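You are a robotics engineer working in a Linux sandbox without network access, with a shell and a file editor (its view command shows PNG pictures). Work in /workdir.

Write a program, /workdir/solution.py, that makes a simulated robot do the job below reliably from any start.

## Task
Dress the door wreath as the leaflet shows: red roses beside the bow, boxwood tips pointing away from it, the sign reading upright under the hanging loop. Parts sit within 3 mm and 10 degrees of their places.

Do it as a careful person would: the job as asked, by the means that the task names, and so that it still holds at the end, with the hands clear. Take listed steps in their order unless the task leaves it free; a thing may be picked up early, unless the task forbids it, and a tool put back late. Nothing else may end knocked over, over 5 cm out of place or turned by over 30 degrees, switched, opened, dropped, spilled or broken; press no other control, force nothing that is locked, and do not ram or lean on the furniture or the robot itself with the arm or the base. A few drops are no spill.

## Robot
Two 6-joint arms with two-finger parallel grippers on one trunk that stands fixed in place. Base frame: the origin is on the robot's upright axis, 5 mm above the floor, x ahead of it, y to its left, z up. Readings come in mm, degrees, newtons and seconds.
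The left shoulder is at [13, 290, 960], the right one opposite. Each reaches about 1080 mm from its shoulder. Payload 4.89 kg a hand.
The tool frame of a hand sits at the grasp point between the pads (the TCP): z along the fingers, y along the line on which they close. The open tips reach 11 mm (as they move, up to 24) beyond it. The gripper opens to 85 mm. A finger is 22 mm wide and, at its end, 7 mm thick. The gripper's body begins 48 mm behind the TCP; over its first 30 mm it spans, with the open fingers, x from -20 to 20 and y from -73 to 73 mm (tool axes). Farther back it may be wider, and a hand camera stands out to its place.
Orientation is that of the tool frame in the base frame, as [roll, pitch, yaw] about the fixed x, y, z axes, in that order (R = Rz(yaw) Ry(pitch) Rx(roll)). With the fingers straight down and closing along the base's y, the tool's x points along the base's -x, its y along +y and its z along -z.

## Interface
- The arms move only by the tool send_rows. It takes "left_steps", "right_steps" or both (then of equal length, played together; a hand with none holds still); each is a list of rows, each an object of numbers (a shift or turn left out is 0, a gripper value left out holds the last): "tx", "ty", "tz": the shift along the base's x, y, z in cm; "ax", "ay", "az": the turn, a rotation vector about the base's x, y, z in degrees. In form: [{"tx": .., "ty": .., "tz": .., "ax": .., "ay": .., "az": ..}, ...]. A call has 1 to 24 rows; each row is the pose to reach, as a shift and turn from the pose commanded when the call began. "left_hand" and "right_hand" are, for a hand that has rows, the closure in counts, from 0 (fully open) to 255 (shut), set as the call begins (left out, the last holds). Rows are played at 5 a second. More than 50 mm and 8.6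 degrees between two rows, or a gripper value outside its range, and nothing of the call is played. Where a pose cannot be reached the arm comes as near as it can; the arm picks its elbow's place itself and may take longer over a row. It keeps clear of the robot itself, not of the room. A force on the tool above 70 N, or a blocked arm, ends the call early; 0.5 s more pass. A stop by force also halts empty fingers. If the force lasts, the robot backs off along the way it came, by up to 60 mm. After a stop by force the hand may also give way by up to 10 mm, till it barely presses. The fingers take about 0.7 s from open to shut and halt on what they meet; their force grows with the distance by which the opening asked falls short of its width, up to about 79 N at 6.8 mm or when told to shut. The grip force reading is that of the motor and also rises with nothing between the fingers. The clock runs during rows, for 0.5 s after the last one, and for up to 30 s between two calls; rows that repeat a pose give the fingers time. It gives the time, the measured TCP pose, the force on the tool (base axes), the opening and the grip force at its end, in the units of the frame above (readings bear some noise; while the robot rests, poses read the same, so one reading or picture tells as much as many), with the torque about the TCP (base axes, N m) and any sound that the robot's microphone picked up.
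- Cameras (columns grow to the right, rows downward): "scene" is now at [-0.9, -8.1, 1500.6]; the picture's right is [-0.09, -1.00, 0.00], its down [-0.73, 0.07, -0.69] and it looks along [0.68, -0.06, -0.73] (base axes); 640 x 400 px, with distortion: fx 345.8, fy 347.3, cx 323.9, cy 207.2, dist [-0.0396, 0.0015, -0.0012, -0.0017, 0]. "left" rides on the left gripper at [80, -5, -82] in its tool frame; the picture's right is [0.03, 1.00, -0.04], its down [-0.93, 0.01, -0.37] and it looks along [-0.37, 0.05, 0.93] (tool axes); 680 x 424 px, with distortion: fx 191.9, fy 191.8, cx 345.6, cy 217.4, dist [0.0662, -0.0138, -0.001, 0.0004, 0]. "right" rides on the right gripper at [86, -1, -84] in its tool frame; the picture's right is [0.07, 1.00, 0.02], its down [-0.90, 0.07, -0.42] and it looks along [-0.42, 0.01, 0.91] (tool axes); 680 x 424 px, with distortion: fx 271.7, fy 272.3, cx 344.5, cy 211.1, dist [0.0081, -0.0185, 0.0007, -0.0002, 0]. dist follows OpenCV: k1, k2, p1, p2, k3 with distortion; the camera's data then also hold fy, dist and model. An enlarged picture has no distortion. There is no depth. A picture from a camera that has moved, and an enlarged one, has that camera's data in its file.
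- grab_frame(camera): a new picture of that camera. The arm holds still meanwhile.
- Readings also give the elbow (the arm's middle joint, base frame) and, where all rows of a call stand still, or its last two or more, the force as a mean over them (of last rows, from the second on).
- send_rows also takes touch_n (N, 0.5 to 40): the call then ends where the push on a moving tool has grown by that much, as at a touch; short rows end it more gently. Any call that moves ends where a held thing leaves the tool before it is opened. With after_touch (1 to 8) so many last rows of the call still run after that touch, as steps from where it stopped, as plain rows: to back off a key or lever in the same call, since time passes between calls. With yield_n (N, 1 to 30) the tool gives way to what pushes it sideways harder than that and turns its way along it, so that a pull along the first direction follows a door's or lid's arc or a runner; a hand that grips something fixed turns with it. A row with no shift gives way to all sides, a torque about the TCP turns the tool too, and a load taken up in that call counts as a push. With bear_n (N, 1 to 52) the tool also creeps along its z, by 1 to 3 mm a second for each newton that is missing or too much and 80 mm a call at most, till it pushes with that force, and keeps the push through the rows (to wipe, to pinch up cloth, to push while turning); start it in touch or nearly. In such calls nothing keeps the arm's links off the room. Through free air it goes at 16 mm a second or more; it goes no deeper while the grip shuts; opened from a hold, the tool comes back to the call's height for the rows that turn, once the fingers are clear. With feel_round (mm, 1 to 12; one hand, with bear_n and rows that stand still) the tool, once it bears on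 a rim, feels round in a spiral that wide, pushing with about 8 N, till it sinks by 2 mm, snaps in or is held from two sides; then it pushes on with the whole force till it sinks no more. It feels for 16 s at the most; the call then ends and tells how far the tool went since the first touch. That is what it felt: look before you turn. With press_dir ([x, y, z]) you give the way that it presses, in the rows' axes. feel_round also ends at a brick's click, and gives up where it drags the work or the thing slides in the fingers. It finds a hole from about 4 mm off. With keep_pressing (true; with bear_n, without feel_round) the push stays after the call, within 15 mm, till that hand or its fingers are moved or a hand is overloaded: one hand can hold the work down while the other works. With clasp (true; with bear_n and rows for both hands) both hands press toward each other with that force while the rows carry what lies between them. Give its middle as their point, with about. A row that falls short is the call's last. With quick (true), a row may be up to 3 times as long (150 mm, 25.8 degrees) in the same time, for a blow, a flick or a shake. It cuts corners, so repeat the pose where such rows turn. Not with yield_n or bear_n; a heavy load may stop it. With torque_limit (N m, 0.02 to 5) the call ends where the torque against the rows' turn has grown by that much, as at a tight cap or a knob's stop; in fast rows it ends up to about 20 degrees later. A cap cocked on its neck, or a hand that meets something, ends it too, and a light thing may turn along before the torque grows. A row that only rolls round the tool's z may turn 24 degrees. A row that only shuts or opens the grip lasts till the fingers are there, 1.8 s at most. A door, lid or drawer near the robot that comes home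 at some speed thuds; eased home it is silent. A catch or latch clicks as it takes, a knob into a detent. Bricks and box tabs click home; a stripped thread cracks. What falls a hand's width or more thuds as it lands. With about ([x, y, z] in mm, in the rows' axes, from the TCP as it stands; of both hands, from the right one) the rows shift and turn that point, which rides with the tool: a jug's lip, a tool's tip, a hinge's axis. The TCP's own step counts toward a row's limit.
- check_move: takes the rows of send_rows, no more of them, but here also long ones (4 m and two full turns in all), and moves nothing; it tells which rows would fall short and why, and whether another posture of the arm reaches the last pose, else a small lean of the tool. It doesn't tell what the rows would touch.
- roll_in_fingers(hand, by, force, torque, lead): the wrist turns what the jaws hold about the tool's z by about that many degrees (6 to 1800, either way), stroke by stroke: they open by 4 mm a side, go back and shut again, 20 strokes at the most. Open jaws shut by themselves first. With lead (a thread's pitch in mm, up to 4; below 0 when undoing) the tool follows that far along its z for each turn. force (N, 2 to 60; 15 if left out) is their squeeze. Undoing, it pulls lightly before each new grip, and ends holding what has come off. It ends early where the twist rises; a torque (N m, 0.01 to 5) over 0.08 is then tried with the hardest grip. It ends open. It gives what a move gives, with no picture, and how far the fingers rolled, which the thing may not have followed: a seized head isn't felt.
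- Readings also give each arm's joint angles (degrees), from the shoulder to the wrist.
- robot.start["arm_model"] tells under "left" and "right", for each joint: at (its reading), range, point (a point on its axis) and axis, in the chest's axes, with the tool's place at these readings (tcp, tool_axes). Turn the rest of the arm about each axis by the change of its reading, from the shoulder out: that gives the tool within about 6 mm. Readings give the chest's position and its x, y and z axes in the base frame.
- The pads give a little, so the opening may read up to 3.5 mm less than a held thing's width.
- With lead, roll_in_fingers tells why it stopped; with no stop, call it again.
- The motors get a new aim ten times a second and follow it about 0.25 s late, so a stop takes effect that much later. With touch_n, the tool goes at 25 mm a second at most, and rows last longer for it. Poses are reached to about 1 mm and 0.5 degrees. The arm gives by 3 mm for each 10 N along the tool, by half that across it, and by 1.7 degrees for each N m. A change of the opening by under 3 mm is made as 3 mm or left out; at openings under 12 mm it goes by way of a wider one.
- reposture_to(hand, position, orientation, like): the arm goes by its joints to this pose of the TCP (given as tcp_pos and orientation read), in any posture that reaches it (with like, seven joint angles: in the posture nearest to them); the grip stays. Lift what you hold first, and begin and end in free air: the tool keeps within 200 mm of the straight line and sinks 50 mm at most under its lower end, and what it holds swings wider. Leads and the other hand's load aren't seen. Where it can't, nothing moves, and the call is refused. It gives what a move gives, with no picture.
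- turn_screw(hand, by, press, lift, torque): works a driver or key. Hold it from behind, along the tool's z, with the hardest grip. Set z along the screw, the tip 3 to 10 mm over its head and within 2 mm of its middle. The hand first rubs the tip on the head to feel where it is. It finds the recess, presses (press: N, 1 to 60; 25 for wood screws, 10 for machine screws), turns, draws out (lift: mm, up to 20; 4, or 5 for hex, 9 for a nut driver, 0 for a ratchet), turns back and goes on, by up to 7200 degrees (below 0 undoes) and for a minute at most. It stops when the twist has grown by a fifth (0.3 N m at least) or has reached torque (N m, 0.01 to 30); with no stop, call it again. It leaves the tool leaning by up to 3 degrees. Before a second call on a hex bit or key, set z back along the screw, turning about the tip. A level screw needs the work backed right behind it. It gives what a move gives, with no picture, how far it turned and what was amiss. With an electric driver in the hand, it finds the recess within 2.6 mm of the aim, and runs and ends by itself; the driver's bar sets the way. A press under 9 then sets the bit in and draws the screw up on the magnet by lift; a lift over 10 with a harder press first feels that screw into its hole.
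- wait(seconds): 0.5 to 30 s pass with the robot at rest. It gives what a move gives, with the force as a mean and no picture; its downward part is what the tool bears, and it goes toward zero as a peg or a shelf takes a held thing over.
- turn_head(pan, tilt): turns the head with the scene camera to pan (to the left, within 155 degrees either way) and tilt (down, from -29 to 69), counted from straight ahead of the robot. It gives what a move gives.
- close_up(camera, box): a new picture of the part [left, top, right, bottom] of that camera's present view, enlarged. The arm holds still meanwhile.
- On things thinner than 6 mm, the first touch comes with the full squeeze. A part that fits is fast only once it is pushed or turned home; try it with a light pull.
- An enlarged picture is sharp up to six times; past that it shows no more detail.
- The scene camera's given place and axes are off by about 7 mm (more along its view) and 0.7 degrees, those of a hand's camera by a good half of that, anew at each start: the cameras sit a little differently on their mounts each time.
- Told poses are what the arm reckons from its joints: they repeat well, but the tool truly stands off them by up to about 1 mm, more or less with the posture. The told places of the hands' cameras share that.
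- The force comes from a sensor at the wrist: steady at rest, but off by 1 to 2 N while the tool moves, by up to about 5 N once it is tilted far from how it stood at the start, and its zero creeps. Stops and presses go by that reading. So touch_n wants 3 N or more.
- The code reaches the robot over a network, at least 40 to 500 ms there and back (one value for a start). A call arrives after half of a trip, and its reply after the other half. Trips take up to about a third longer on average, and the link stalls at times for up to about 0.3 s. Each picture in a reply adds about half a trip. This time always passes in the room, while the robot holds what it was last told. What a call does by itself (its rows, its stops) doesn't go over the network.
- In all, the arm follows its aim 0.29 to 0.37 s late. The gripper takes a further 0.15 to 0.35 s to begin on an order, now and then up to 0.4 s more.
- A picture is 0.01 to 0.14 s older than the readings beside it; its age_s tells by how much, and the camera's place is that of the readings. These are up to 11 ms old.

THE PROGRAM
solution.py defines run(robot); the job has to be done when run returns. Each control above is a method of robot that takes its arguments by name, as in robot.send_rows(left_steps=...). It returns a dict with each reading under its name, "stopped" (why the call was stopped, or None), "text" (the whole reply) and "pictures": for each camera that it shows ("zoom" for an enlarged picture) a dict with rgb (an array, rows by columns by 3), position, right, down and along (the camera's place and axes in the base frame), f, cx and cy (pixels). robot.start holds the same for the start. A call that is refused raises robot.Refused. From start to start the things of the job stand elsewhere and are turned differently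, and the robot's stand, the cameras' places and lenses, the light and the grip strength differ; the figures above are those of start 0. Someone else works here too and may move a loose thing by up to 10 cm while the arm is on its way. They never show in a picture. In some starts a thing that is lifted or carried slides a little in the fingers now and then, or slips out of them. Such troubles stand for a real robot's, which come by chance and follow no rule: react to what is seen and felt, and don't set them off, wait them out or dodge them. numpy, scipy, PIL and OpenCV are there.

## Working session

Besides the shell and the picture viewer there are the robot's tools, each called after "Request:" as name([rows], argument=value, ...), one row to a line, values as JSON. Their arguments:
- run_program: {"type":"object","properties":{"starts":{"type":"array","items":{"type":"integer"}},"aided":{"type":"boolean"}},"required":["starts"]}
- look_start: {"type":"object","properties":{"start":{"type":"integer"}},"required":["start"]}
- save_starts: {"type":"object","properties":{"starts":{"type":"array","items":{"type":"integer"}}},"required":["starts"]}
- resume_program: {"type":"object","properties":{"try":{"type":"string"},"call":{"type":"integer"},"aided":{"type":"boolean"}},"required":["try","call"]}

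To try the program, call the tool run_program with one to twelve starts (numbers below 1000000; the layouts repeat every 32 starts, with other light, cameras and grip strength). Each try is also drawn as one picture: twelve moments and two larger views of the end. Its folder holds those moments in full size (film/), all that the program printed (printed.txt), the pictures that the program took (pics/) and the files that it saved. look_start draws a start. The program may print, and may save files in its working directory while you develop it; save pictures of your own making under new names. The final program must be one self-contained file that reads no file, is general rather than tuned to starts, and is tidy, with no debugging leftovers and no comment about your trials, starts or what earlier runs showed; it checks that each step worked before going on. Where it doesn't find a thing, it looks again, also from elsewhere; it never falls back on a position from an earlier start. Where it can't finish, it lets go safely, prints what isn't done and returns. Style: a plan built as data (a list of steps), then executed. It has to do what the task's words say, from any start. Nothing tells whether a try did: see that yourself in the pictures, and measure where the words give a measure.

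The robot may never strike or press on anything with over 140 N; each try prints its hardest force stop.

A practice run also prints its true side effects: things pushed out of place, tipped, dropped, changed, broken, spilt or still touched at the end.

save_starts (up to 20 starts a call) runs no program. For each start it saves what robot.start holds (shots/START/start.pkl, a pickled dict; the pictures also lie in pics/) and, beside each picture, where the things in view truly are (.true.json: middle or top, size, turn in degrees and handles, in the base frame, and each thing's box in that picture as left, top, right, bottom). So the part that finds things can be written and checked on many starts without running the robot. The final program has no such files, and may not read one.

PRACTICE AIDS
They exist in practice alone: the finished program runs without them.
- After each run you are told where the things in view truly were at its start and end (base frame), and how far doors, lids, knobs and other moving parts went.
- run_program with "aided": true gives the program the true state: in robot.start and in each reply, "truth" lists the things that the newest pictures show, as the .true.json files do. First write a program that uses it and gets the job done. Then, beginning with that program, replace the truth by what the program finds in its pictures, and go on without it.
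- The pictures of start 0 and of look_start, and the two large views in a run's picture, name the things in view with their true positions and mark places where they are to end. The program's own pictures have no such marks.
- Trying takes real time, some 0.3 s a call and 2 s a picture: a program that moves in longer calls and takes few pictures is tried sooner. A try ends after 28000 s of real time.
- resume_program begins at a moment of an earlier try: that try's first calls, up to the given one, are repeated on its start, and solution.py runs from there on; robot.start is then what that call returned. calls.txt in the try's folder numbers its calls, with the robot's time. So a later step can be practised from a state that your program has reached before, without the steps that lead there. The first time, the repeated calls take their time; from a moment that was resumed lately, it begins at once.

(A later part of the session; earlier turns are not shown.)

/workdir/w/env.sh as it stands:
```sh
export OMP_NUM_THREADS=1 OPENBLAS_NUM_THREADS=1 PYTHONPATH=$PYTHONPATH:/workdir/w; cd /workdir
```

```bash
. /workdir/w/env.sh; sed -n 271,520p w/src/f_job.py
```

```text
    def measure_pick(self):
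        """Find how a pick sits in the fingers, by showing it to the other hand's camera."""
        arms, grasp = self.arms, self.grasp
        hand, onlooker, shape = grasp.hand, OTHER[grasp.hand], grasp.shape
        if hand not in self.stations:
            self.stations[hand] = arms.station(hand)
        shown, watching = self.stations[hand]
        shown = shown[::-1] if arms.angles(hand)[5] > 0 else shown
        target, radius = shown[0, :3, 3] - 20 * UP, 42
        arms.go(hand, shown[0], rest=0)
        arms.go(onlooker, watching, opening=FULL_OPENING, rest=0)
        sides = []
        for tool in [*shown, shifted(shown[-1], 50 * UP)]:
            path = rolled(arms.tool(hand), tool)
            if arms.play(hand, path + path[-1:] * 2):
                return None
            sides.append(arms.shoot(onlooker, target, radius, holder=hand))
        backdrop = sides.pop()
        for side in sides:
            side.compare(backdrop)
        squash = min(arms.opening(hand) / grasp.width, 1) if shape.kind.soft else 1
        return pick_in_hand(shape, self.own_view(), sides, grasp.held, squash)

    def measure(self):
        grasp = self.grasp
        for _ in range(2):
            held = self.measure_sign() if grasp.shape.name == "sign" else self.measure_pick()
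            if held is not None:
                grasp.held, self.arms.load[grasp.hand] = held, grasp.shape.balls(held)
                check_held(self)
                return
            self.stations.pop(grasp.hand, None)
            if not self.arms.gripping(grasp.hand):
                raise Setback(f"the {grasp.shape.name} slipped out of the fingers")
        raise Setback(f"the {grasp.shape.name} could not be measured in the fingers")

    def sight_seat(self, seat, tool):
        """Hover near a seat, turned as for seating, and measure where it is: its pose, or None."""
        arms, grasp = self.arms, self.grasp
        hand, target = grasp.hand, self.frame.seat(seat)[:3, 3]
        offsets = grid(np.arange(-75, 76, 15), np.arange(-75, 76, 15), (0, 25, 50)).reshape(-1, 3)
        if seat.kind == "sign":
            offsets = offsets + 70 * UP
        tools = shifted(self.over(hand, tool), offsets)
        cameras = tools @ arms.mount[hand]
        load = self.own_outline()
        shown = load.sees(carry(inv(tools), target + turned((9, 0))).reshape(-1, 3)).reshape(len(tools), -1)
        cost = norm(offsets) / 40 + (angle_between(cameras[:, :3, 3] - target, UP) / 22) ** 2
        cost += 20 * (seat.kind != "sign") * ~shown.all(1) + arms.dice.uniform(0, 0.3, len(cost))
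        cost[arms.clearance(hand, tools, other=False) < 0] = np.inf
        hover = tools[np.argmin(cost)]
        if min(arms.clearance(hand, hover)[0], arms.clearance(hand, tool, low=True)[0]) < 0:
            arms.park(OTHER[hand])
        arms.go(hand, hover, rest=3)
        shot = arms.shoot(hand, target, 400 if seat.kind == "sign" else 85)
        shot.hide(grasp.shape.bodies(arms.tool(hand) @ grasp.held), 1)
        frame, holes = follow_holes(shot, self.frame, self.open_holes())
        log("seat", frame.middle - self.frame.middle, turn_between(self.frame.pose, frame.pose)[2], len(holes), holes.get(seat, target) - target)
        if seat not in holes and len(holes) < 3:
            return None
        self.frame = frame
        return pose(frame.seat(seat)[:3, :3], holes.get(seat, frame.seat(seat)[:3, 3]))

    def own_outline(self):
        """An empty picture of the holding hand's camera, in the tool's frame, in which the fingers
        and their load are marked as hidden."""
        hand = self.grasp.hand
        blank = copy(self.arms.lens[hand])
        blank.pose, blank.hidden = self.arms.mount[hand] @ self.arms.correction[hand], 0 * blank.hidden
        blank.hide(gripper_blocks(np.eye(4), self.arms.opening(hand)), 4)
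        blank.hide([self.arms.load[hand][:, :3], *self.grasp.shape.bodies(self.grasp.held)], 5)
        return blank

    def insert(self, tool, place):
        """Lower the part by feel, trying a little to each side if it lands on a rim."""
        grasp = self.grasp
        travel = grasp.shape.scale * STEM_LENGTH - (inv(place) @ tool @ grasp.held)[2, 3]
        sides = direction(heading(tool[:3, 1]) + np.array([0, 180, 90, 270]), 90)
        for goal in (tool, *shifted(tool, 1.8 * sides)):
            self.aim(grasp.hand, shifted(goal, (travel + 4) * UP))
            if self.feel_to(grasp.hand, goal, 1.6, 5.0) < travel - 6:
                return True
            self.aim(grasp.hand, shifted(goal, (travel + 4) * UP), step=5)
        return False

    def release(self, by):
        hand, width = self.grasp.hand, self.grasp.width
        self.arms.set_opening(hand, max(width, self.arms.opening(hand)) + by)
        self.forget_load()
        self.back_out(hand)

    def lay_down(self):
        """Set the held part on a free spot."""
        arms, grasp = self.arms, self.grasp
        tool = self.planner().resting(grasp)
        if arms.clearance(grasp.hand, tool, low=True)[0] < 0:
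            arms.park(OTHER[grasp.hand])
        arms.go(grasp.hand, self.over(grasp.hand, tool))
        self.aim(grasp.hand, shifted(tool, 14 * UP))
        self.feel_to(grasp.hand, shifted(tool, -UP), 2.5, 3.5)
        self.hint = arms.tool(grasp.hand) @ grasp.held
        self.release(8)

    def seat_part(self, seats):
        """Bring the held part to one of the seats; gives that seat, or None if this hold won't do."""
        grasp = self.grasp
        for _ in range(2):
            self.measure()
            for _ in range(3):
                width = grasp.width if grasp.shape.kind.soft else self.arms.opening(grasp.hand)
                (cost,), (number,), (tool,) = self.planner().seatings(
                    grasp.hand, grasp.shape, inv(grasp.held)[None], width, seats)
                log("seating", seats[number].name, cost, tilt(tool))
                if not np.isfinite(cost):
                    return None
                planned = self.frame.seat(seats[number])
                place = self.sight_seat(seats[number], tool)
                if place is not None:
                    break
                self.refind_frame()
            else:
                raise Setback(f"the hole for the {seats[number].name} does not show")
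            tool = place @ inv(planned) @ tool
            self.arms.go(grasp.hand, self.over(grasp.hand, tool), rest=0)
            if self.insert(tool, place):
                self.release(Planner.RELEASE)
                return seats[number]
            self.raise_hand(grasp.hand, [5 * UP])
        return None

    def misfit(self, shape, seat, shots):
        """How far pictures show a part to be off its seat, as a share of what is allowed."""
        place = self.frame.seat(seat)
        middle = carry(place, shape.middle)
        for shot in shots:
            shot.screened = shot.covered(self.seated_bodies(but=seat))
        match = Match(shape, shots, carry(place, shape.corners), 15, density=1.6)
        score, level = match.refine(match.refine(place, free=Match.UPRIGHT)[1], -0.4, free=Match.UPRIGHT)
        best, leaning = match.search(middle) if shape.kind.round else match.refine(level)
        cover = match.agreement(level)[0]
        miss = carry(level, shape.middle) - middle
        twist = 0 if shape.kind.round else turn_between(place, level)[2]
        slope = angle_between(leaning[:3, 0], UP) - 90 if seat == SIGN_SEAT else 0
        log("sits", seat.name, miss, twist, 100 * score / max(best, 1), cover * 100)
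        if np.median(cover) < 0.65 or score < 0.78 * best:
            return np.inf
        return max(norm(miss[:2]) / 7, (miss[2] - 1) / 3.5, abs(twist) / 9, abs(slope) / 2.5)

    def sits(self, shape, seat, share=1.0):
        """Whether close pictures show the part in its seat, within a share of what is allowed."""
        for again in (False, True):
            if again:
                self.refind_frame()
            shots = self.views(carry(self.frame.seat(seat), shape.middle), shape.radius + 45,
                               150 + shape.radius, [(115, 35), (0, 35), (-115, 35)])
            self.frame, _ = follow_holes(shots[-1], self.frame, self.open_holes())
            if self.misfit(shape, seat, shots) < share:
                return True
        return False

    # ---- dressing the wreath

    def fit_part(self, shape, seats, share):
        """Try once to bring a loose part into one of the seats."""
        self.recover()
        self.pick(*self.choose_part(shape, seats))
        seat = self.seat_part(seats) if self.grasp.direct else None
        if seat is None:
            self.lay_down()
            raise Setback(f"the {shape.name} has to be taken another way")
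        if not self.sits(shape, seat, share):
            self.hint = self.frame.seat(seat)
            raise Setback(f"the {seat.name} does not sit right")
        self.seated[seat] = shape

    def fit_parts(self, step):
        """Fill the step's seats, one part after the other."""
        shape = Shape(step["seats"][0].kind, self.frame.scale)
        while seats := [seat for seat in step["seats"] if seat not in self.seated]:
            self.failed = []
            for tries in range(1, self.TRIES_PER_PART + 1):
                try:
                    self.fit_part(shape, seats, share=0.75 if tries < 4 else 1.0)
                    break
                except Setback as setback:
                    log("SETBACK", setback)
                    if tries >= (2 if isinstance(setback, Missing) else self.TRIES_PER_PART):
                        raise

    def recover(self):
        """Get both hands above the things on the table, and put down what one still holds."""
        arms = self.arms
        for hand in SIDE:
            if self.over(hand, arms.tool(hand))[2, 3] > arms.tool(hand)[2, 3] + 6:
                self.raise_hand(hand, [5 * UP, 15 * UP])
        if self.grasp and arms.gripping(self.grasp.hand):
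            self.lay_down()
        elif self.grasp:
            self.forget_load()
            self.overview = []

    def check_wreath(self, step):
        """Look the whole wreath over, and fit again what has been knocked out of place."""
        self.refind_frame()
        shots = self.views(self.frame.middle, 160, 280, [(115, 30), (0, 30), (-115, 30)])
        for seat, shape in list(self.seated.items()):
            if self.misfit(shape, seat, shots) > 0.65 and not self.sits(shape, seat, 0.85):
                del self.seated[seat]
        for seat in (SIGN_SEAT, *HOLES):
            self.hint = self.frame.seat(seat)
            self.fit_parts({"seats": [seat]})

    def withdraw(self, step):
        for hand in self.hands_for(self.arms.room.middle):
            self.arms.park(hand)

    def give_up(self):
        """Leave nothing in the hands, and get them out of the way."""
        if self.frame is None:
            return
        with suppress(Setback):
            self.recover()
        with suppress(Setback):
            if self.grasp:
                tool = self.arms.tool(self.grasp.hand)
                self.feel_to(self.grasp.hand, shifted(tool, (self.frame.table - tool[2, 3]) * UP), 5, 4)
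                self.release(8)
            self.withdraw(None)


def run(robot):
    job = Job(robot)
    for number, step in enumerate(PLAN):
        for _ in range(2):
            try:
                getattr(job, step["do"])(step)
                break
            except Setback as setback:
                reason = setback
                log("STEP SETBACK", setback)
        else:
            job.give_up()
            print(f"Stopped: {reason}. Not done: "
                  + "; ".join(later["says"] for later in PLAN[number:]) + ".")
            return
    print("The wreath is dressed.")
```

```bash
. /workdir/w/env.sh; cat w/src/d_motion.py
```

```text
# ------------------------------------------------------------------------------------ motion


def box_distance(points, low, high):
    return norm(np.maximum(np.maximum(np.subtract(low, points), points - np.asarray(high)), 0))


class Room:
    """What the arms have to keep clear of."""

    def __init__(self, middle, table):
        self.middle, self.table, self.stand = middle, table, None

    def stand_distance(self, points):
        if self.stand is None:
            return np.where(norm((points - self.middle)[..., :2]) < 150, np.inf,
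                            points[..., 2] - self.table - 285)
        sheet, half, length = self.stand
        local = (points - sheet[:3, 3]) @ sheet[:3, :3]
        behind = (points - sheet[:3, 3]) @ np.cross(UP, sheet[:3, 0])
        wedge = np.maximum(box_distance(local, (-half, -300, -300), (half, length, 0)),
                           points[..., 2] - self.table - length * sheet[2, 1])
        return np.minimum(wedge - 10, 260 - behind)

    def sheet_patches(self):
        """The leaflet's face, as small convex bodies."""
        if self.stand is None:
            return []
        sheet, half, length = self.stand
        xs, ys = np.linspace(-half, half, 7), np.linspace(12, length, 5)
        return [carry(sheet, block(xs[i:i + 2], ys[j:j + 2], [0])) for i, j in np.ndindex(6, 4)]

    def clearance(self, points, floor):
        """Distance to the things on the table (as high as floor), to the leaflet, to whatever
        stands beyond the work, and to the robot's trunk."""
        height = points[..., 2] - self.table
        beyond = np.maximum(640 - norm((points - self.middle)[..., :2]), height - 220)
        room = np.where(points[..., 0] < 300, np.inf, np.minimum(beyond, self.stand_distance(points)))
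        trunk = np.minimum(box_distance(points, (-120, -620, 600), (220, 620, 810)),
                           box_distance(points, (-100, -100, 0), (90, 100, 1600)))
        return np.minimum.reduce([height - floor, room, trunk])


class Arms:
    """Moves the arms along checked paths and takes pictures with the hand cameras."""

    def __init__(self, robot):
        self.robot, self.state, self.room = robot, robot.start, None
        self.lens = {camera: Shot(camera, data) for camera, data in robot.start["pictures"].items()}
        self.mount = {hand: inv(self.tool(hand)) @ self.lens[hand].pose for hand in SIDE}
        self.correction = {hand: np.eye(4) for hand in SIDE}
        self.tint = {hand: Tint() for hand in SIDE}
        self.load = {hand: np.zeros((0, 4)) for hand in SIDE}
        self.dice = np.random.default_rng(0)

    def tool(self, hand):
        return pose(rot("xyz", self.state[hand + "_orientation"]), self.state[hand + "_tcp_pos"])

    def opening(self, hand):
        return float(np.clip(self.state[hand + "_width"], 0, FULL_OPENING))

    def force(self, hand):
        return np.array(self.state[hand + "_ft_force"], float)

    def angles(self, hand):
        return posture(hand, self.tool(hand))[0][0]

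    def effort(self, hand, tools, start=None):
        """Roughly the seconds that it takes to reach each pose."""
        start = self.tool(hand) if start is None else start
        change = abs(posture(hand, tools)[0] - posture(hand, start)[0])
        return np.maximum(norm(change[:, 3:]) / 40, norm(tools[..., :3, 3] - start[..., :3, 3]) / 230)

    def balls(self, hand, tool):
        """Balls over a whole arm and what it holds."""
        _, middles, radii = arm_links(hand, posture(hand, tool)[0])
        opening = self.opening(hand)
        own = np.vstack([finger_balls(opening), body_balls(opening), self.load[hand]])
        return np.vstack([middles[0], carry(tool, own[:, :3])]), np.r_[radii, own[:, 3]]

    def clearance(self, hand, tools, opening=None, low=False, other=True, load=None):
        """The free space round the arm at each pose, minus infinity where it is out of reach.
        With low, the hand and its load may go down among the things on the table. The other
        arm counts where it is (True), not at all (False) or at a given pose."""
        tools = tools.reshape(-1, 4, 4)
        q, fine = posture(hand, tools)
        result = np.full(len(tools), -np.inf)
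        if not fine.any():
            return result
        tools = tools[fine]
        opening = self.opening(hand) if opening is None else opening
        _, links, link_radii = arm_links(hand, q[fine])
        body = body_balls(opening)
        ends = np.vstack([finger_balls(opening), self.load[hand] if load is None else load])
        own = np.vstack([body, ends])
        middles = np.concatenate([links, carry(tools, own[:, :3])], 1)
        radii = np.r_[link_radii, own[:, 3]]
        floor = CLUTTER_HEIGHT
        if low:
            floor = np.repeat([floor - 12, 3, -100], [len(link_radii), len(body), len(ends)])
        free = (self.room.clearance(middles, floor) - radii).min(1)

        def gap(a, a_radii, b, b_radii):
            squares = (np.sum(a * a, -1)[..., None] + np.sum(b * b, -1)[..., None, :]
                       - 2 * a @ np.swapaxes(b, -1, -2))
            return (np.sqrt(np.maximum(squares, 0)) - a_radii[:, None] - b_radii).min((1, 2))

        free = np.minimum(free, gap(middles[:, len(link_radii):], own[:, 3],
                                    links[:, :13], link_radii[:13]) - 10)
        if other is not False:
            there = self.tool(OTHER[hand]) if other is True else other
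            free = np.minimum(free, gap(middles, radii, *self.balls(OTHER[hand], there)) - 20)
        result[fine] = free
        return result

    def play(self, hand, path, **options):
        """Send poses as rows; gives the reason if the robot stopped early."""
        start = self.tool(hand)
        for first in range(0, len(path), 24):
            piece = np.asarray(path[first:first + 24])
            steps = np.hstack([(piece[:, :3, 3] - start[:3, 3]) / 10, turn_between(start, piece)])
            rows = [dict(zip(("tx", "ty", "tz", "ax", "ay", "az"), map(float, s))) for s in steps]
            try:
                self.state = self.robot.send_rows(**{hand + "_steps": rows}, **options)
            except self.robot.Refused as refusal:
                raise Setback(f"a move was refused: {refusal}") from refusal
            if self.state["stopped"]:
                return self.state["stopped"]
            start = piece[-1]
        return None

    def line(self, hand, goal, step=30.0, rest=1, **options):
        """Go straight to a pose, by so many mm a row."""
        return self.play(hand, straight(self.tool(hand), goal, step)[1:] + [goal] * rest, **options)

    def set_opening(self, hand, opening):
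        self.play(hand, [self.tool(hand)], **{hand + "_hand": closure(opening)})
        self.state = self.robot.wait(seconds=0.5)

    def gripping(self, hand, force=3.0):
        return self.state[hand + "_grasp_force"] > force and self.opening(hand) > 4

    def grip(self, hand, opening):
        """Shut the fingers to an opening, and a little more till they hold firmly."""
        for less in (0, 4, 8):
            self.set_opening(hand, opening - less)
            if self.gripping(hand, 10.0):
                return

    def route(self, hand, goal, opening, tries=None):
        """A free path of poses to the goal, or None. The straight way is tried first."""
        start = self.tool(hand)
        need = np.clip(self.clearance(hand, start, opening)[0] - 1.0, -25.0, 0.0)

        def detours():
            yield []
            for rise in (50, 120, 220):
                top = max(start[2, 3], goal[2, 3]) + rise
                vias = [shifted(end, UP * (top - end[2, 3])) for end in (start, goal)]
                yield from ([vias[0]], [vias[1]], vias)
            ends = posture(hand, np.array([start, goal]))[0]
            for _ in range(25):
                q = ends[0] + (ends[1] - ends[0]) * self.dice.uniform(0, 1, 6)
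                q += self.dice.normal((0, -15, 8, 0, 0, 0), (10, 10, 15, 15, 15, 10))
                yield list(arm_links(hand, q[None])[0])

        for vias in islice(detours(), tries):
            stops = [start, *vias, goal]
            if not posture(hand, np.array(stops[1:]))[1].all():
                continue
            for direct in (True, False):
                path = np.concatenate([sweep(hand, a, b, direct) for a, b in zip(stops, stops[1:])])
                dense = np.concatenate([path, halfway(np.concatenate([[start], path]))[1:]])
                if self.clearance(hand, dense, opening).min() >= need:
                    return list(path)
        return None

    def go(self, hand, goal, rest=2, opening=None, make_way=True):
        """Move through free air. The other arm is sent aside where there is no way round it, or
        where a load would have to be carried high."""
        path = self.route(hand, goal, opening, tries=4 if len(self.load[hand]) else None)
        if path is None and make_way and not len(self.load[OTHER[hand]]):
            with suppress(NoWay):
                self.park(OTHER[hand])
            path = self.route(hand, goal, opening)
        if path is None:
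            raise NoWay(f"no free path for the {hand} arm")
        options = {} if opening is None else {hand + "_hand": closure(opening)}
        stopped = self.play(hand, path + [goal] * rest, **options)
        if stopped:
            raise Setback(stopped)
        if norm(self.tool(hand)[:3, 3] - goal[:3, 3]) > 6:
            log("SHORT", posture(hand, goal)[0], self.angles(hand), self.state[hand + "_joint angles"], self.state["text"][:300])
            raise NoWay(f"the {hand} arm fell short of its goal")

    def park(self, hand):
        """Draw an arm up and back, to its own side of the work."""
        toward = heading(self.room.middle - shoulder(hand))
        places = grid(toward + SIDE[hand] * np.array([50, 40, 30]), [480, 420], [330, 400],
                      [self.angles(hand)[5] * 0.5, 0]).reshape(-1, 4)
        at = shoulder(hand) + places[:, 1:2] * direction(places[:, 0], 90)
        at[:, 2] = self.room.table + places[:, 2]
        tools = pose(rot("z", places[:, 0] + SIDE[hand] * 17 + places[:, 3]) @ TOOL_DOWN, at)
        free = self.clearance(hand, tools) > 0
        if not free.any():
            raise NoWay(f"no place to rest the {hand} arm")
        self.go(hand, tools[np.argmax(free)], rest=0, make_way=False)

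    def viewpoints(self, hand, target, distance, azimuth, slant, roll=None, avoid=()):
        """Tool poses, best first, whose camera sees the target from about the given direction
        (and from well apart from the directions to avoid), with their costs."""
        count = 1500
        wish = direction(azimuth, slant)
        sight = unit(wish + self.dice.normal(size=(count, 3)) * self.dice.uniform(0, 0.6, (count, 1)))
        away = distance * self.dice.uniform(1, 1.25, count)
        axes = (swing(UP, sight) @ rot("z", self.dice.uniform(0, 360, count)) @ TOOL_DOWN
                @ rot("x", -self.dice.uniform(5, 14, count)))
        tools = pose(axes, target + sight * away[:, None]) @ inv(self.mount[hand])
        q, fine = posture(hand, tools)
        cost = angle_between(sight, wish) / 6 + 0.5 * self.effort(hand, tools) + (away / distance - 1) * 3
        if roll is not None:
            cost += abs(q[:, 5] - roll) / 15
        for used in avoid:
            cost += np.maximum(42 - angle_between(sight, used), 0) / 2.5
        order = np.flatnonzero(fine & (q[:, 2] > 20) & (sight[:, 2] > 0.5))
        order = order[np.argsort(cost[order])]
        order = order[self.clearance(hand, tools[order], FULL_OPENING, other=False) > 5]
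        return tools[order], cost[order]

    def look(self, hand, target, radius, distance, azimuth, slant, **wishes):
        """Move a hand camera to see a target, and take its picture."""
        tools, _ = self.viewpoints(hand, target, distance, azimuth, slant, **wishes)
        if not len(tools):
            raise NoWay(f"the {hand} camera cannot get a view")
        tools = tools[:12]
        free = self.clearance(hand, tools) > 5
        if not free[:4].any() and not len(self.load[OTHER[hand]]):
            self.park(OTHER[hand])
            free = self.clearance(hand, tools) > 5
        self.go(hand, tools[np.argmax(free)], opening=None if len(self.load[hand]) else FULL_OPENING)
        return self.shoot(hand, target, radius)

    def shoot(self, hand, target, radius, holder=None):
        """An enlarged picture, from where the hand is, of a ball round the target. A picture of
        what a hand (the holder) has in its fingers gets its pose in that tool's frame."""
        lens = self.lens[hand]
        lens.pose = self.tool(hand) @ self.mount[hand] @ self.correction[hand]
        middle, half = lens.project(target), max(radius * lens.pixels_per_mm(target), 20)
        low, high = np.maximum(middle - half, 0), np.minimum(middle + half, lens.size)
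        if np.any(high - low < 10):
            raise NoWay("the target is out of the camera's view")
        try:
            reply = self.robot.close_up(camera=hand, box=[int(v) for v in (*low, *high)])
        except self.robot.Refused as refusal:
            raise Setback(f"a picture was refused: {refusal}") from refusal
        shot = Shot(hand, reply["pictures"]["zoom"], self.correction[hand], self.tint[hand])
        for arm in SIDE:
            fingers = shot.covered(gripper_blocks(self.tool(arm), self.opening(arm)), 1.5)
            if arm == holder:
                shot.screened = fingers
            else:
                shot.hidden |= fingers
        if holder is None:
            shot.hide(self.room.sheet_patches())
            if len(self.load[hand]):
                shot.hide([carry(self.tool(hand), self.load[hand][:, :3])], 4)
            shot.hide([middle + radius * carry(pose(shot.pose[:3, :3]), turned((1, 0)))
                       for middle, radius in zip(*self.balls(OTHER[hand], self.tool(OTHER[hand])))])
        else:
            shot.pose = inv(self.tool(holder)) @ shot.pose
        return shot

    def station(self, holder):
        """Where one hand shows its load to the other's camera: (holder's poses, onlooker's pose).
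        The holder points down and rolls; the onlooker sees the load level, between its fingers."""
        onlooker, options = OTHER[holder], []
        for _ in range(40):
            offset = self.dice.normal(size=3) * (90, 90, 0)
            spot = np.array([*self.room.middle[:2], self.room.table + 128]) + offset
            outward = offset @ unit(self.room.middle - self.room.stand[0][:3, 3])
            facing = posture(holder, pose(TOOL_DOWN, spot))[0][0, 0]
            shown = pose(rot("z", facing + np.array([-114, -38, 38, 114])) @ TOOL_DOWN, spot)
            if self.clearance(holder, np.concatenate([shown, shifted(shown, 50 * UP)]), other=False,
                              load=np.array([[0, 0, 0, 60.0]])).min() < 5:
                continue
            azimuth, dip, away = self.dice.uniform((0, 30, 200), (360, 42, 260), (120, 3)).T
            sight = direction(azimuth, 90)
            axes = rot("ZY", np.column_stack([azimuth, 90 + dip]))
            tools = pose(axes, spot - 28 * UP - sight * away[:, None]) @ pose(at=-self.mount[onlooker][:3, 3])
            free = np.min([self.clearance(onlooker, tools, FULL_OPENING, other=there)
                           for there in [*shown, *halfway(shown), *shifted(shown[::3], 50 * UP)]], axis=0)
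            q = posture(onlooker, tools)[0]
            beyond = spot + sight[:, None] * np.arange(50, 600, 50)[:, None]
            cost = (away / 60 + norm(offset) / 80 + max(outward, 0) / 30 + norm(q[:, 3:5]) / 40
                    + ramp(free, 25, 5) + 2 * ramp(self.room.stand_distance(beyond).min(1), 90, 0))
            cost[free < 5] = np.inf
            options.append((cost.min(), shown, tools[np.argmin(cost)]))
        cost, shown, watching = min(options, key=itemgetter(0), default=(np.inf, None, None))
        if not np.isfinite(cost):
            raise NoWay("no room to show a part to the other camera")
        return shown, watching


def closure(opening):
    """The gripper's counts for an opening."""
    return int(round(np.interp(opening, (0, FULL_OPENING), (255, 0))))


def straight(start, goal, step):
    shift, twist = goal[:3, 3] - start[:3, 3], turn_between(start, goal)
    count = int(max(1, np.ceil(norm(shift) / step), np.ceil(norm(twist) / 8)))
    share = np.linspace(0, 1, count + 1)[:, None]
    return list(pose(turn(twist * share) @ start[:3, :3], start[:3, 3] + shift * share))


def rolled(start, goal):
    """Rows to a goal; those that only roll the tool may be longer."""
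    if norm((goal - start)[:3, 3]) > 2:
        return straight(start, goal, 30)[1:]
    angle = turn_between(start, goal) @ start[:3, 2]
    return list(start @ pose(rot("z", np.linspace(0, angle, int(abs(angle) / 20) + 2)[1:])))


def halfway(path):
    a, b = path[:-1], path[1:]
    return pose(turn(turn_between(a, b) / 2) @ a[:, :3, :3], (a[:, :3, 3] + b[:, :3, 3]) / 2)


def sweep(hand, start, goal, direct):
    """Rows from one pose to another that turn the joints evenly; with direct, the TCP keeps to
    the straight line."""
    ends = posture(hand, np.array([start, goal]))[0]
    count = 1
    while True:
        share = np.linspace(0, 1, count + 1)[:, None]
        path = arm_links(hand, ends[0] + (ends[1] - ends[0]) * share)[0]
        if direct:
            path[:, :3, 3] = start[:3, 3] + (goal[:3, 3] - start[:3, 3]) * share
        longest = max(norm(np.diff(path[:, :3, 3], axis=0)).max() / 46,
                      norm(turn_between(path[:-1], path[1:])).max() / 8.2)
        if longest <= 1:
            return path[1:]
        count = max(count + 1, int(count * longest))
```

```bash
. /workdir/w/env.sh; cat w/src/e_grasp.py
```

```text
# ------------------------------------------------------------------------------------ grasps


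class Relief:
    """The heights of whatever lies on the table round a point."""
    CELL, REACH = 2.5, 200.0

    def __init__(self, middle, frame):
        steps = np.arange(-self.REACH, self.REACH + 1, self.CELL)
        self.frame = frame
        self.ground = grid(steps, steps, [0])[:, :, 0] + (*middle[:2], frame.table)
        self.height = np.zeros(self.ground.shape[:2])

    def ceiling(self, shot):
        """For each pixel, the greatest height that a thing of its colour can have."""
        colours, density = shot.colours, shot.local_density(self.frame.table)
        cream = cv2.morphologyEx(colours["cream"], cv2.MORPH_OPEN, disc(4 * density))
        paint = cv2.morphologyEx(cv2.medianBlur(colours["paint"], 5), cv2.MORPH_CLOSE, disc(4 * density))
        wood = colours["wood"] * (1 - shot.floor(self.frame.table))
        heights = [(colours["felt"], FELT_HEIGHT), (wood, RAIL_HEIGHT),
                   (paint, RAIL_HEIGHT + SIGN_THICKNESS), (cream, 44), (colours["dark"], 44),
                   (colours["red"], CLUTTER_HEIGHT), (colours["leaf"], CLUTTER_HEIGHT)]
        ceiling = np.max([(layer > 0.5) * np.float32(height) for layer, height in heights], axis=0)
        return self.frame.scale * cv2.morphologyEx(ceiling, cv2.MORPH_CLOSE, disc(1.5 * density))

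    def carve(self, overview, close=(), without=()):
        """Leave standing what no picture shows to be empty. Close pictures overrule the older
        overview, and the bodies given as without do not count."""
        levels = np.arange(0.5, CLUTTER_HEIGHT / self.CELL) * self.CELL
        points = self.ground[:, :, None] + levels[:, None] * UP
        limit, count = common_view(overview, map(self.ceiling, overview), points)
        limit[count == 0] = RAIL_HEIGHT
        if close:
            own = [shot.covered(without, 2.5) for shot in close]
            ceilings = [np.maximum(self.ceiling(shot), 99.0 * mask) for shot, mask in zip(close, own)]
            near, count = common_view(close, ceilings, points)
            limit = np.where(count > 1, near, limit)
            behind = sum(shot.sample(mask, points) for shot, mask in zip(close, own))
            limit[(behind >= 3) | (limit == 99)] = 0
        self.height = np.max((limit > levels) * (levels + self.CELL / 2), axis=2)
        self.height = ndimage.grey_opening(self.height, (2, 2))
        return self

    def add_wreath(self, bodies):
        """Put in the frame and the convex bodies of the parts that sit on it."""
        scale = self.frame.scale
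        local = carry(inv(self.frame.pose), self.ground)[..., :2] / scale
        ring = (norm(local) > INNER_RADIUS) & (norm(local) < OUTER_RADIUS)
        self.height[ring & (self.height < scale * RAIL_HEIGHT + self.CELL)] = scale * FRAME_HEIGHT
        for side in (1, -1):
            self.height[norm(local - (side * PEG_X, PEG_Y)) < 4] = scale * (FRAME_HEIGHT + PEG_HEIGHT)
        for corners in bodies:
            near = norm((self.ground - corners.mean(0))[..., :2]) < norm(np.ptp(corners, axis=0))
            faces = ConvexHull(np.vstack([corners, corners - CLUTTER_HEIGHT * UP])).equations
            room = -(self.ground[near] @ faces[:, :3].T + faces[:, 3])
            roofs = faces[:, 2] > 1e-3
            top = (room[:, roofs] / faces[roofs, 2]).min(1, initial=CLUTTER_HEIGHT)
            within = (room - top[:, None] * faces[:, 2]).min(1) > -0.3
            self.height[near] = np.maximum(self.height[near], top * within)
        return self

    @cached_property
    def distances(self):
        """Signed distances to the relief, on a grid of boxes that stands on the table."""
        levels = np.arange(0.5, 42) * self.CELL
        above = levels - self.height[..., None]
        outside, inside = (ndimage.distance_transform_edt(side) for side in (above > 0, above <= 0))
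        rough = self.CELL * np.where(above > 0, outside - 0.5, 0.5 - inside)
        return np.where(abs(above) < abs(rough) + self.CELL / 2, above, rough)

    def distance(self, points):
        cells = (points - self.ground[0, 0]) / self.CELL - 0.5 * UP
        found = ndimage.map_coordinates(self.distances, np.moveaxis(cells, -1, 0), order=1, mode="nearest")
        return np.maximum(found, points[..., 2] - self.frame.table - self.height.max())

    def clearance(self, tools, opening):
        """The free space round the hand at each pose; far below zero where it meets the table."""
        fingers, body = carry(tools, finger_points(opening)), body_balls(opening)
        free = np.minimum(self.distance(fingers).min(1),
                          (self.distance(carry(tools, body[:, :3])) - body[:, 3]).min(1))
        return np.where(fingers[..., 2].min(1) < self.frame.table + 1.2, -99, free)


def crowding(clearance, wanted=4.0):
    return (np.maximum(wanted - clearance, 0) / 2) ** 2


def tilt(tools):
    return angle_between(tools[..., :3, 2], -UP)


def backed(tools, by):
    return tools @ pose(at=-by * UP)


def spins(shape):
    """The turns about the stem that leave a shape as it is."""
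    return pose(rot("z", np.arange(0, 360, 15 if shape.kind.round else 360)))


def holds(shape):
    """Tool poses in a part's frame that pinch it, with the points pinched, widths and costs."""
    found = []
    for pinch in shape.kind.pinches:
        point, width = shape.scale * np.array(pinch.point), shape.scale * pinch.width
        base = [rot("z", 90), np.eye(3), rot("x", 90)][pinch.axis] @ TOOL_DOWN
        for flip, swivel, depth, aside in product((0,) if shape.kind.round else (0, 180),
                                                  range(-180, 180, 12), pinch.depths, (0, -4, 4)):
            tips = pose(base @ rot("ZY", (flip, swivel)), point) @ pose(at=(aside, 0, shape.scale * depth))
            too_low = max(pinch.floor - tips[2, 3] + 10 * abs(tips[2, 0]), 0)
            cost = pinch.cost + 0.35 * (pinch.depths[0] - depth) + 0.2 * abs(aside) + too_low
            found.append((backed(tips, tip_reach(width)), point, width, cost))
    return [np.array(column) for column in zip(*found)]


@dataclass
class Grasp:
    hand: str
    shape: Shape
    tool: np.ndarray
    held: np.ndarray
    width: float
    opening: float
    direct: bool
    lift: list = None


class Planner:
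    """Chooses how a part is taken, seated or laid down."""
    RELEASE = 6.0

    def __init__(self, arms, frame, overview, seated):
        self.arms, self.frame, self.overview, self.seated = arms, frame, overview, seated
        self.wreath = Relief(frame.middle, frame).add_wreath(seated)
        self.loose = Relief(frame.middle, frame).carve(overview).add_wreath(seated)

    def strain(self, hand, tools, opening):
        """The cost of working at each pose with an arm; infinite where that cannot be done."""
        nothing = np.zeros((0, 4))
        free = self.arms.clearance(hand, tools, opening, low=True, other=False, load=nothing)
        hover = shifted(backed(tools, 25), 45 * UP)
        free = np.minimum(free, self.arms.clearance(hand, hover, opening, True, False, nothing))
        q = posture(hand, tools)[0]
        cost = (q[:, 5] / 170) ** 4 + 6 * ramp(q[:, 2], 45, 5) ** 4 + ramp(free, 15, 0)
        return np.where(free > 0, cost, np.inf)

    def seatings(self, hand, shape, holds, width, seats):
        """For each hold, the best way to seat the part: (cost, seat number, tool pose). The tool
        may stop a little short, where the stem is guided and the part drops the rest."""
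        places = np.array([self.frame.seat(seat) for seat in seats])[:, None] @ spins(shape)
        shorts = np.array([0.0, 2.0, 4.0, 6.0])
        tools = (places[:, :, None] @ pose(at=shorts[:, None] * UP)) @ holds[:, None, None, None]
        cost = (tilt(tools) / 25) ** 2 + 0.5 * shorts + 0.25 * np.arange(len(seats))[:, None, None]
        tools, cost = tools.reshape(-1, 4, 4), cost.ravel()
        cost[tilt(tools) > 62] = np.inf
        for opening in (width - 3, width + self.RELEASE):
            live = np.isfinite(cost)
            free = self.wreath.clearance(tools[live], opening)
            cost[live] += np.where(free > 0, crowding(free, 2.5), np.inf)
        live = np.isfinite(cost)
        cost[live] += np.minimum(0.5 * crowding(self.loose.clearance(tools[live], opening), 0), 6)
        cost[live] += self.strain(hand, tools[live], opening)
        cost, tools = cost.reshape(len(holds), -1), tools.reshape(len(holds), -1, 4, 4)
        best, rows = cost.argmin(1), np.arange(len(holds))
        return cost[rows, best], best * len(seats) // cost.shape[1], tools[rows, best]

    def grasp(self, shape, where, shots, seats, failed):
        """The best grasp of a part that lies at where, unlike those that have failed."""
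        relief = Relief(where[:3, 3], self.frame).carve(self.overview, shots, shape.bodies(where))
        relief.add_wreath(self.seated)
        in_part, points, widths, costs = holds(shape)
        attitudes = rot("YX", grid(np.arange(-32, 59, 6), np.arange(-42, 43, 14)).reshape(-1, 2))
        leftover = angle_between(in_part[:, None, 2, :3], (attitudes @ TOOL_DOWN)[:, 2]).min(1)
        best_cost, best = np.inf, None
        for width in np.unique(widths):
            mine = np.flatnonzero(widths == width)
            skews = np.array([0, -11, 11, -22, 22, -38, 38])
            pivots = pose(in_part[mine, :3, :3], points[mine])
            skewed = pivots[:, None] @ pose(rot("x", skews)) @ (inv(pivots) @ in_part[mine])[:, None]
            tools = where @ spins(shape) @ skewed[:, :, None]
            cost = (costs[mine, None] + (skews / 11.5) ** 2 + (skews / 25) ** 8)[:, :, None]
            cost = cost + (tilt(tools) / 35) ** 2
            live = tilt(tools) < 62
            tools, cost, number = tools[live], cost[live], mine[np.nonzero(live)[0]]
            shut = relief.clearance(tools, width)
            tools, cost, number, shut = (values[shut > -9] for values in (tools, cost, number, shut))
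            if not len(tools):
                continue
            openings = np.minimum(width + np.array([13, 7]), FULL_OPENING)
            tight = [extra + crowding(np.min([relief.clearance(backed(tools, by), opening)
                                              for by in (0, 12, 25)] + [shut + 2], axis=0))
                     for opening, extra in zip(openings, (0, 1.2))]
            cost += np.min(tight, axis=0)
            used = np.unique(number)
            for hand in SIDE:
                seating = np.full(len(in_part), np.inf)
                seating[used] = self.seatings(hand, shape, in_part[used], width, seats)[0]
                detour = 13 + leftover / 4
                total = cost + self.strain(hand, tools, openings[0]) + np.minimum(seating, detour)[number]
                for tool in failed:
                    unlike = norm(turn_between(tool, tools)) / 30 + norm((tools - tool)[:, :3, 3]) / 30
                    total += 4 * np.exp(-unlike ** 2)
                i = np.argmin(total)
                if total[i] < best_cost:
                    best_cost = total[i]
                    best = Grasp(hand, shape, tools[i], inv(in_part[number[i]]), width,
                                 openings[np.argmin(tight, axis=0)[i]], (seating < detour)[number[i]])
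                    info = (cost[i], shut[i], np.min(tight, axis=0)[i], seating[number[i]], leftover[number[i]])
        if best is None:
            raise NoWay(f"no way to take the {shape.name}")
        best.lift = self.lift(best, relief, shots)
        log("grasp", best.hand, best_cost, info, "tilt", tilt(best.tool), "hold", tilt(best.held), best.width, best.opening, best.direct, best.lift[-1][:2])
        return best

    def lift(self, grasp, relief, shots):
        """The shifts by which a part is lifted out; near the table's edge they lead inward."""
        where = grasp.tool @ grasp.held
        ways = direction(np.arange(0, 360, 15), 90)
        brink = np.any([shot.sample(shot.floor(self.frame.table), relief.ground.mean((0, 1)) + radius * ways)
                        for shot in shots for radius in (40, 60, 80)], axis=0)
        inward = -unit(ways[brink].sum(0))
        rises = [4, 10, 18] if angle_between(where[:3, 2], UP) < 15 else [3, 6]
        for more, far in [([], 70), ([22], 60), ([22, 36], 50), ([25, 50], 0)]:
            path = [z * UP for z in rises + more]
            path += list(np.linspace(path[-1], far * inward + 60 * UP, 5)[1:])
            tools = shifted(grasp.tool, np.linspace(path[-5], path[-1], 12))
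            free = np.minimum(relief.clearance(tools, grasp.width),
                              relief.distance(carry(tools @ grasp.held, grasp.shape.corners)).min(1))
            if (free.min() >= min(free[0], 2)
                    and self.arms.clearance(grasp.hand, tools, grasp.width, low=True, other=False).min() > 0):
                break
        return path

    def free_spots(self):
        """Points of bare felt or table, with the free radius round each. They all lie between
        the boards, the frame and the leaflet, and so are sure to be on the table."""
        spots = []
        sheet, half, _ = self.arms.room.stand
        landmarks = carry(sheet, block((-half, half), [0], [0]))
        for colour, height in (("felt", FELT_HEIGHT), ("grey", 0)):
            layers = [cv2.medianBlur(shot.colours[colour], 5) for shot in self.overview]
            points, values = table_map(self.overview, layers, self.frame, [height], 5.0)
            points, away = points[:, :, 0], norm((points - self.frame.middle)[:, :, 0, :2])
            bare = (values[..., 0] > 0.3) & (away > OUTER_RADIUS) & (away < 450)
            bare &= self.arms.room.stand_distance(points + 30 * UP) > 40
            room = 5.0 * ndimage.distance_transform_edt(bare)
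            if colour == "felt":
                landmarks = np.vstack([landmarks, points[(room > 12) | (away < INNER_RADIUS)]])
            sides = ConvexHull(landmarks[:, :2]).equations
            room *= (points[..., :2] @ sides[:, :2].T + sides[:, 2]).max(2) < 0
            spots += [(point, radius) for point, radius
                      in zip(points[::3, ::3].reshape(-1, 3), room[::3, ::3].ravel()) if radius > 25]
        return spots

    def level_rests(self, grasp, axes):
        """For each free spot, best first: its drawback, and tool poses that set the part down
        there. The boards are better than the bare table, since their rims stop what rolls."""
        hand, shape, here = grasp.hand, grasp.shape, self.arms.tool(grasp.hand)[:3, 3]

        def drawback(spot):
            point, radius = spot
            return (abs(norm((point - shoulder(hand))[:2]) - 600) / 100 + norm(point - here) / 300
                    + 8 * ramp(radius, shape.radius + 45, shape.radius - 15)
                    + 2.5 * (point[2] < self.frame.table + 1))

        middle = axes @ carry(grasp.held, shape.middle)
        lowest = (carry(grasp.held, shape.corners) @ axes[:, 2].T).min(0)
        spots = sorted(self.free_spots(), key=drawback)
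        while spots:
            point = spots[0][0]
            yield drawback(spots[0]), pose(axes, point - np.column_stack([middle[:, :2], lowest]))
            spots = [spot for spot in spots if norm(spot[0] - point) > 70]

    def perches(self, grasp, axes):
        """Tool poses that set a leaning part's low side on the frame's inner edge. Its stem hangs
        free there, so that it settles upright instead of toppling back."""
        shape = grasp.shape
        head = carry(grasp.held, shape.corners[shape.corners[:, 2] >= 0])
        root, lowest = axes @ grasp.held[:3, 3], (head @ axes[:, 2].T).min(0)
        outward = direction(heading(axes @ grasp.held[:3, 2]), 90)
        edge = self.frame.middle + (self.frame.scale * INNER_RADIUS - 4) * outward
        return pose(axes, edge - np.column_stack([root[:, :2], lowest]))

    def resting(self, grasp):
        """A tool pose that sets the held part down, as upright as can be."""
        turns = grid(np.arange(0, 360, 20), np.arange(-66, 67, 4), np.arange(-54, 55, 6))
        axes = rot("ZYX", turns.reshape(-1, 3)) @ TOOL_DOWN
        cost = angle_between(axes @ grasp.held[:3, 2], UP) / 4 + (tilt(pose(axes)) / 40) ** 2
        keep = np.argsort(cost)[:3000]
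        axes, cost = axes[keep], cost[keep]
        places, options = list(islice(self.level_rests(grasp, axes), 3)), []
        if grasp.shape.kind.topples:
            places.append((20 * abs(axes[:, 2] @ grasp.held[:3, 0]) - 10, self.perches(grasp, axes)))
        for drawback, tools in places:
            relief = Relief(tools[:, :3, 3].mean(0), self.frame)
            relief.carve(self.overview).add_wreath(self.seated)
            rises = np.array([0, 3, 7])
            tools = (pose(at=rises[:, None, None] * UP) @ tools).reshape(-1, 4, 4)
            total = (cost + drawback + 0.6 * rises[:, None]).ravel()
            free = relief.clearance(tools, min(grasp.width + 8, FULL_OPENING))
            total += np.where(free > 0, crowding(free, 3), np.inf)
            total += crowding(relief.distance(carry(tools @ grasp.held, grasp.shape.corners)).min(1), -2)
            total += self.strain(grasp.hand, tools, grasp.width)
            options.append((total.min(), tools[np.argmin(total)]))
        total, tool = min(options, key=itemgetter(0), default=(np.inf, None))
        if not np.isfinite(total):
            raise Setback("no free spot to lay the part on")
        log("rest", total, carry(inv(self.frame.pose), (tool @ grasp.held)[:3, 3]), "tilt", tilt(tool), "lean", angle_between((tool @ grasp.held)[:3, 2], UP))
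        return tool
```

```bash
. /workdir/w/env.sh; cat w/devbase.py w/dev_full.py; cat w/ed.py; ls runs | tail -30
```

```text
# ---- development only
import pickle, time, traceback
np.set_printoptions(precision=1, suppress=True, linewidth=170)
DEV = dict(n=0, tag='', truth=None, pics=0, t0=time.time(), log=open('log.txt','w'), brief=[])
def _fmt(v):
    if isinstance(v,str) and v.startswith('stopped in'): return v.split(':',1)[1][:30]
    if isinstance(v,(tuple,list)) or isinstance(v,np.ndarray) and v.ndim: return '['+' '.join(_fmt(x) for x in v)+']'
    if isinstance(v,(float,np.floating,np.ndarray)): return ('%.0f' if abs(v)>=50 else '%.1f')%v
    return str(v)
def log(*a):
    DEV['log'].write('%d/%d s%d '%(DEV['job'].arms.state['clock'],time.time()-DEV['t0'],DEV['n'])+' '.join(_fmt(v) for v in a)+'\n'); DEV['log'].flush()
_shoot = Arms.shoot
def dev_shoot(self, hand, target, radius, holder=None):
    shot = _shoot(self, hand, target, radius, holder); job=DEV['job']; png=lambda im:cv2.imencode('.png', im)[1]
    d = dict(camera=hand, png=png(shot.rgb), hidden=png(shot.hidden), screened=png(shot.screened), told=shot.told, pose=shot.pose, focal=shot.focal, middle=shot.middle,
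             tools={h: self.tool(h) for h in SIDE}, opening={h: self.opening(h) for h in SIDE}, target=target, truth=DEV['truth'], holder=holder,
             frame=None if job.frame is None else (job.frame.pose, job.frame.scale), tag=[f.name for f in traceback.extract_stack() if hasattr(Job,f.name) and f.name not in('views','__init__')][-1], clock=self.state['clock'],
             tint=(shot.tint.grey,shot.tint.wood), stand=self.room.stand if self.room else None, seated=[s.name for s in job.seated],
             grasp=job.grasp and dict(name=job.grasp.shape.name,held=job.grasp.held,width=job.grasp.width,hand=job.grasp.hand))
    pickle.dump(d, open(f"s{DEV['n']:03d}.pkl", 'wb')); DEV['n'] += 1
    return shot
Arms.shoot = dev_shoot
_init = Job.__init__
def dev_init(self, robot):
    DEV['job'] = self; _init(self, robot)
Job.__init__ = dev_init
class Timeout(BaseException): pass
class Spy:
    def __init__(s, robot): s._r = robot; s.start = robot.start; s.Refused = robot.Refused; s.calls = 0
    def __getattr__(s, name):
        def call(**kw):
            s.calls += 1
            if time.time()-DEV['t0']>LIMIT: raise Timeout()
            r = getattr(s._r, name)(**kw); DEV['truth'] = r.get('truth')
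            if r.get('stopped') and 'touch_n' not in kw: log('stopped',r['stopped'],[r[h+'_tcp_pos'] for h in SIDE if h+'_steps' in kw])
            for k,v in r.items():
                if 'sound' in k or 'microphone' in k: log('SOUND',k,v)
            return r
        return call
_BOX=dict(red=(0,0,3),cream=(0,0,3),berry=(0,0,4.7),boxwood=(1.5,0,5.5),bow=(0,-14,5),sign=(0,0,3.9))
def _cmp(tag,shape,where):
    if not DEV['truth']: return
    c=carry(where,shape.scale*np.array(_BOX[shape.name])); T=[t for t in DEV['truth'] if shape.name in t['name']]
    if T:
        t=min(T,key=lambda t:norm(c-t['centre'])); log('  true',tag,c-t['centre'],'tilt',angle_between(where[:3,2],UP),t['tilt'],'' if shape.kind.round else (heading(where[:3,0])-t['yaw']+180)%360-180)
def check_found(shape,where): _cmp('found',shape,where)
def check_held(job): _cmp('held',job.grasp.shape,job.arms.tool(job.grasp.hand)@job.grasp.held)
def check_aim(job,place): pass
LIMIT=2400
_run=run
def run(robot):
    try: _run(Spy(robot))
    except Timeout: print('TIMEOUT')
    except Exception: print(traceback.format_exc()[-900:])
    print('seated',len(DEV['job'].seated),'real',int(time.time()-DEV['t0']),'cpu',int(time.process_time()),'pics',DEV['n'])

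import re
def sub(f,a,b,n=1):
    p='/workdir/w/'+(f if f.endswith('.py') else 'src/'+{'a':'a_geometry','b':'b_vision','c':'c_parts','d':'d_motion','e':'e_grasp','f':'f_job'}[f]+'.py'); s=open(p).read()
    assert s.count(a)==n or (n==0 and a in s),(f,a[:60],s.count(a)); open(p,'w').write(s.replace(a,b))
def fn(f,name,new):
    """replace a def (method or function) by name"""
    p='/workdir/w/src/'+{'a':'a_geometry','b':'b_vision','c':'c_parts','d':'d_motion','e':'e_grasp','f':'f_job'}[f]+'.py'; L=open(p).read().split('\n')
    I=[i for i,l in enumerate(L) if re.match(r'\s*def '+name+r'\(',l)]; assert len(I)==1,(name,I); i=I[0]; ind=len(L[i])-len(L[i].lstrip()); j=i+1
    while j<len(L) and (not L[j].strip() or len(L[j])-len(L[j].lstrip())>ind): j+=1
    k=j
    while not L[k-1].strip(): k-=1
    open(p,'w').write('\n'.join(L[:i]+new.strip('\n').split('\n')+L[k:] if new else L[:i]+L[j:]))
012_start3
013_start14
013_start2
013_start25
013_start3
013_start8
013_start9
014_start14
014_start2
014_start25
014_start3
014_start8
014_start9
015_start33
015_start37
015_start38
015_start46
015_start52
015_start59
016_start56
016_start69
016_start71
016_start79
016_start91
016_start95
017_start34
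017_start50
017_start51
017_start54
017_start96
```

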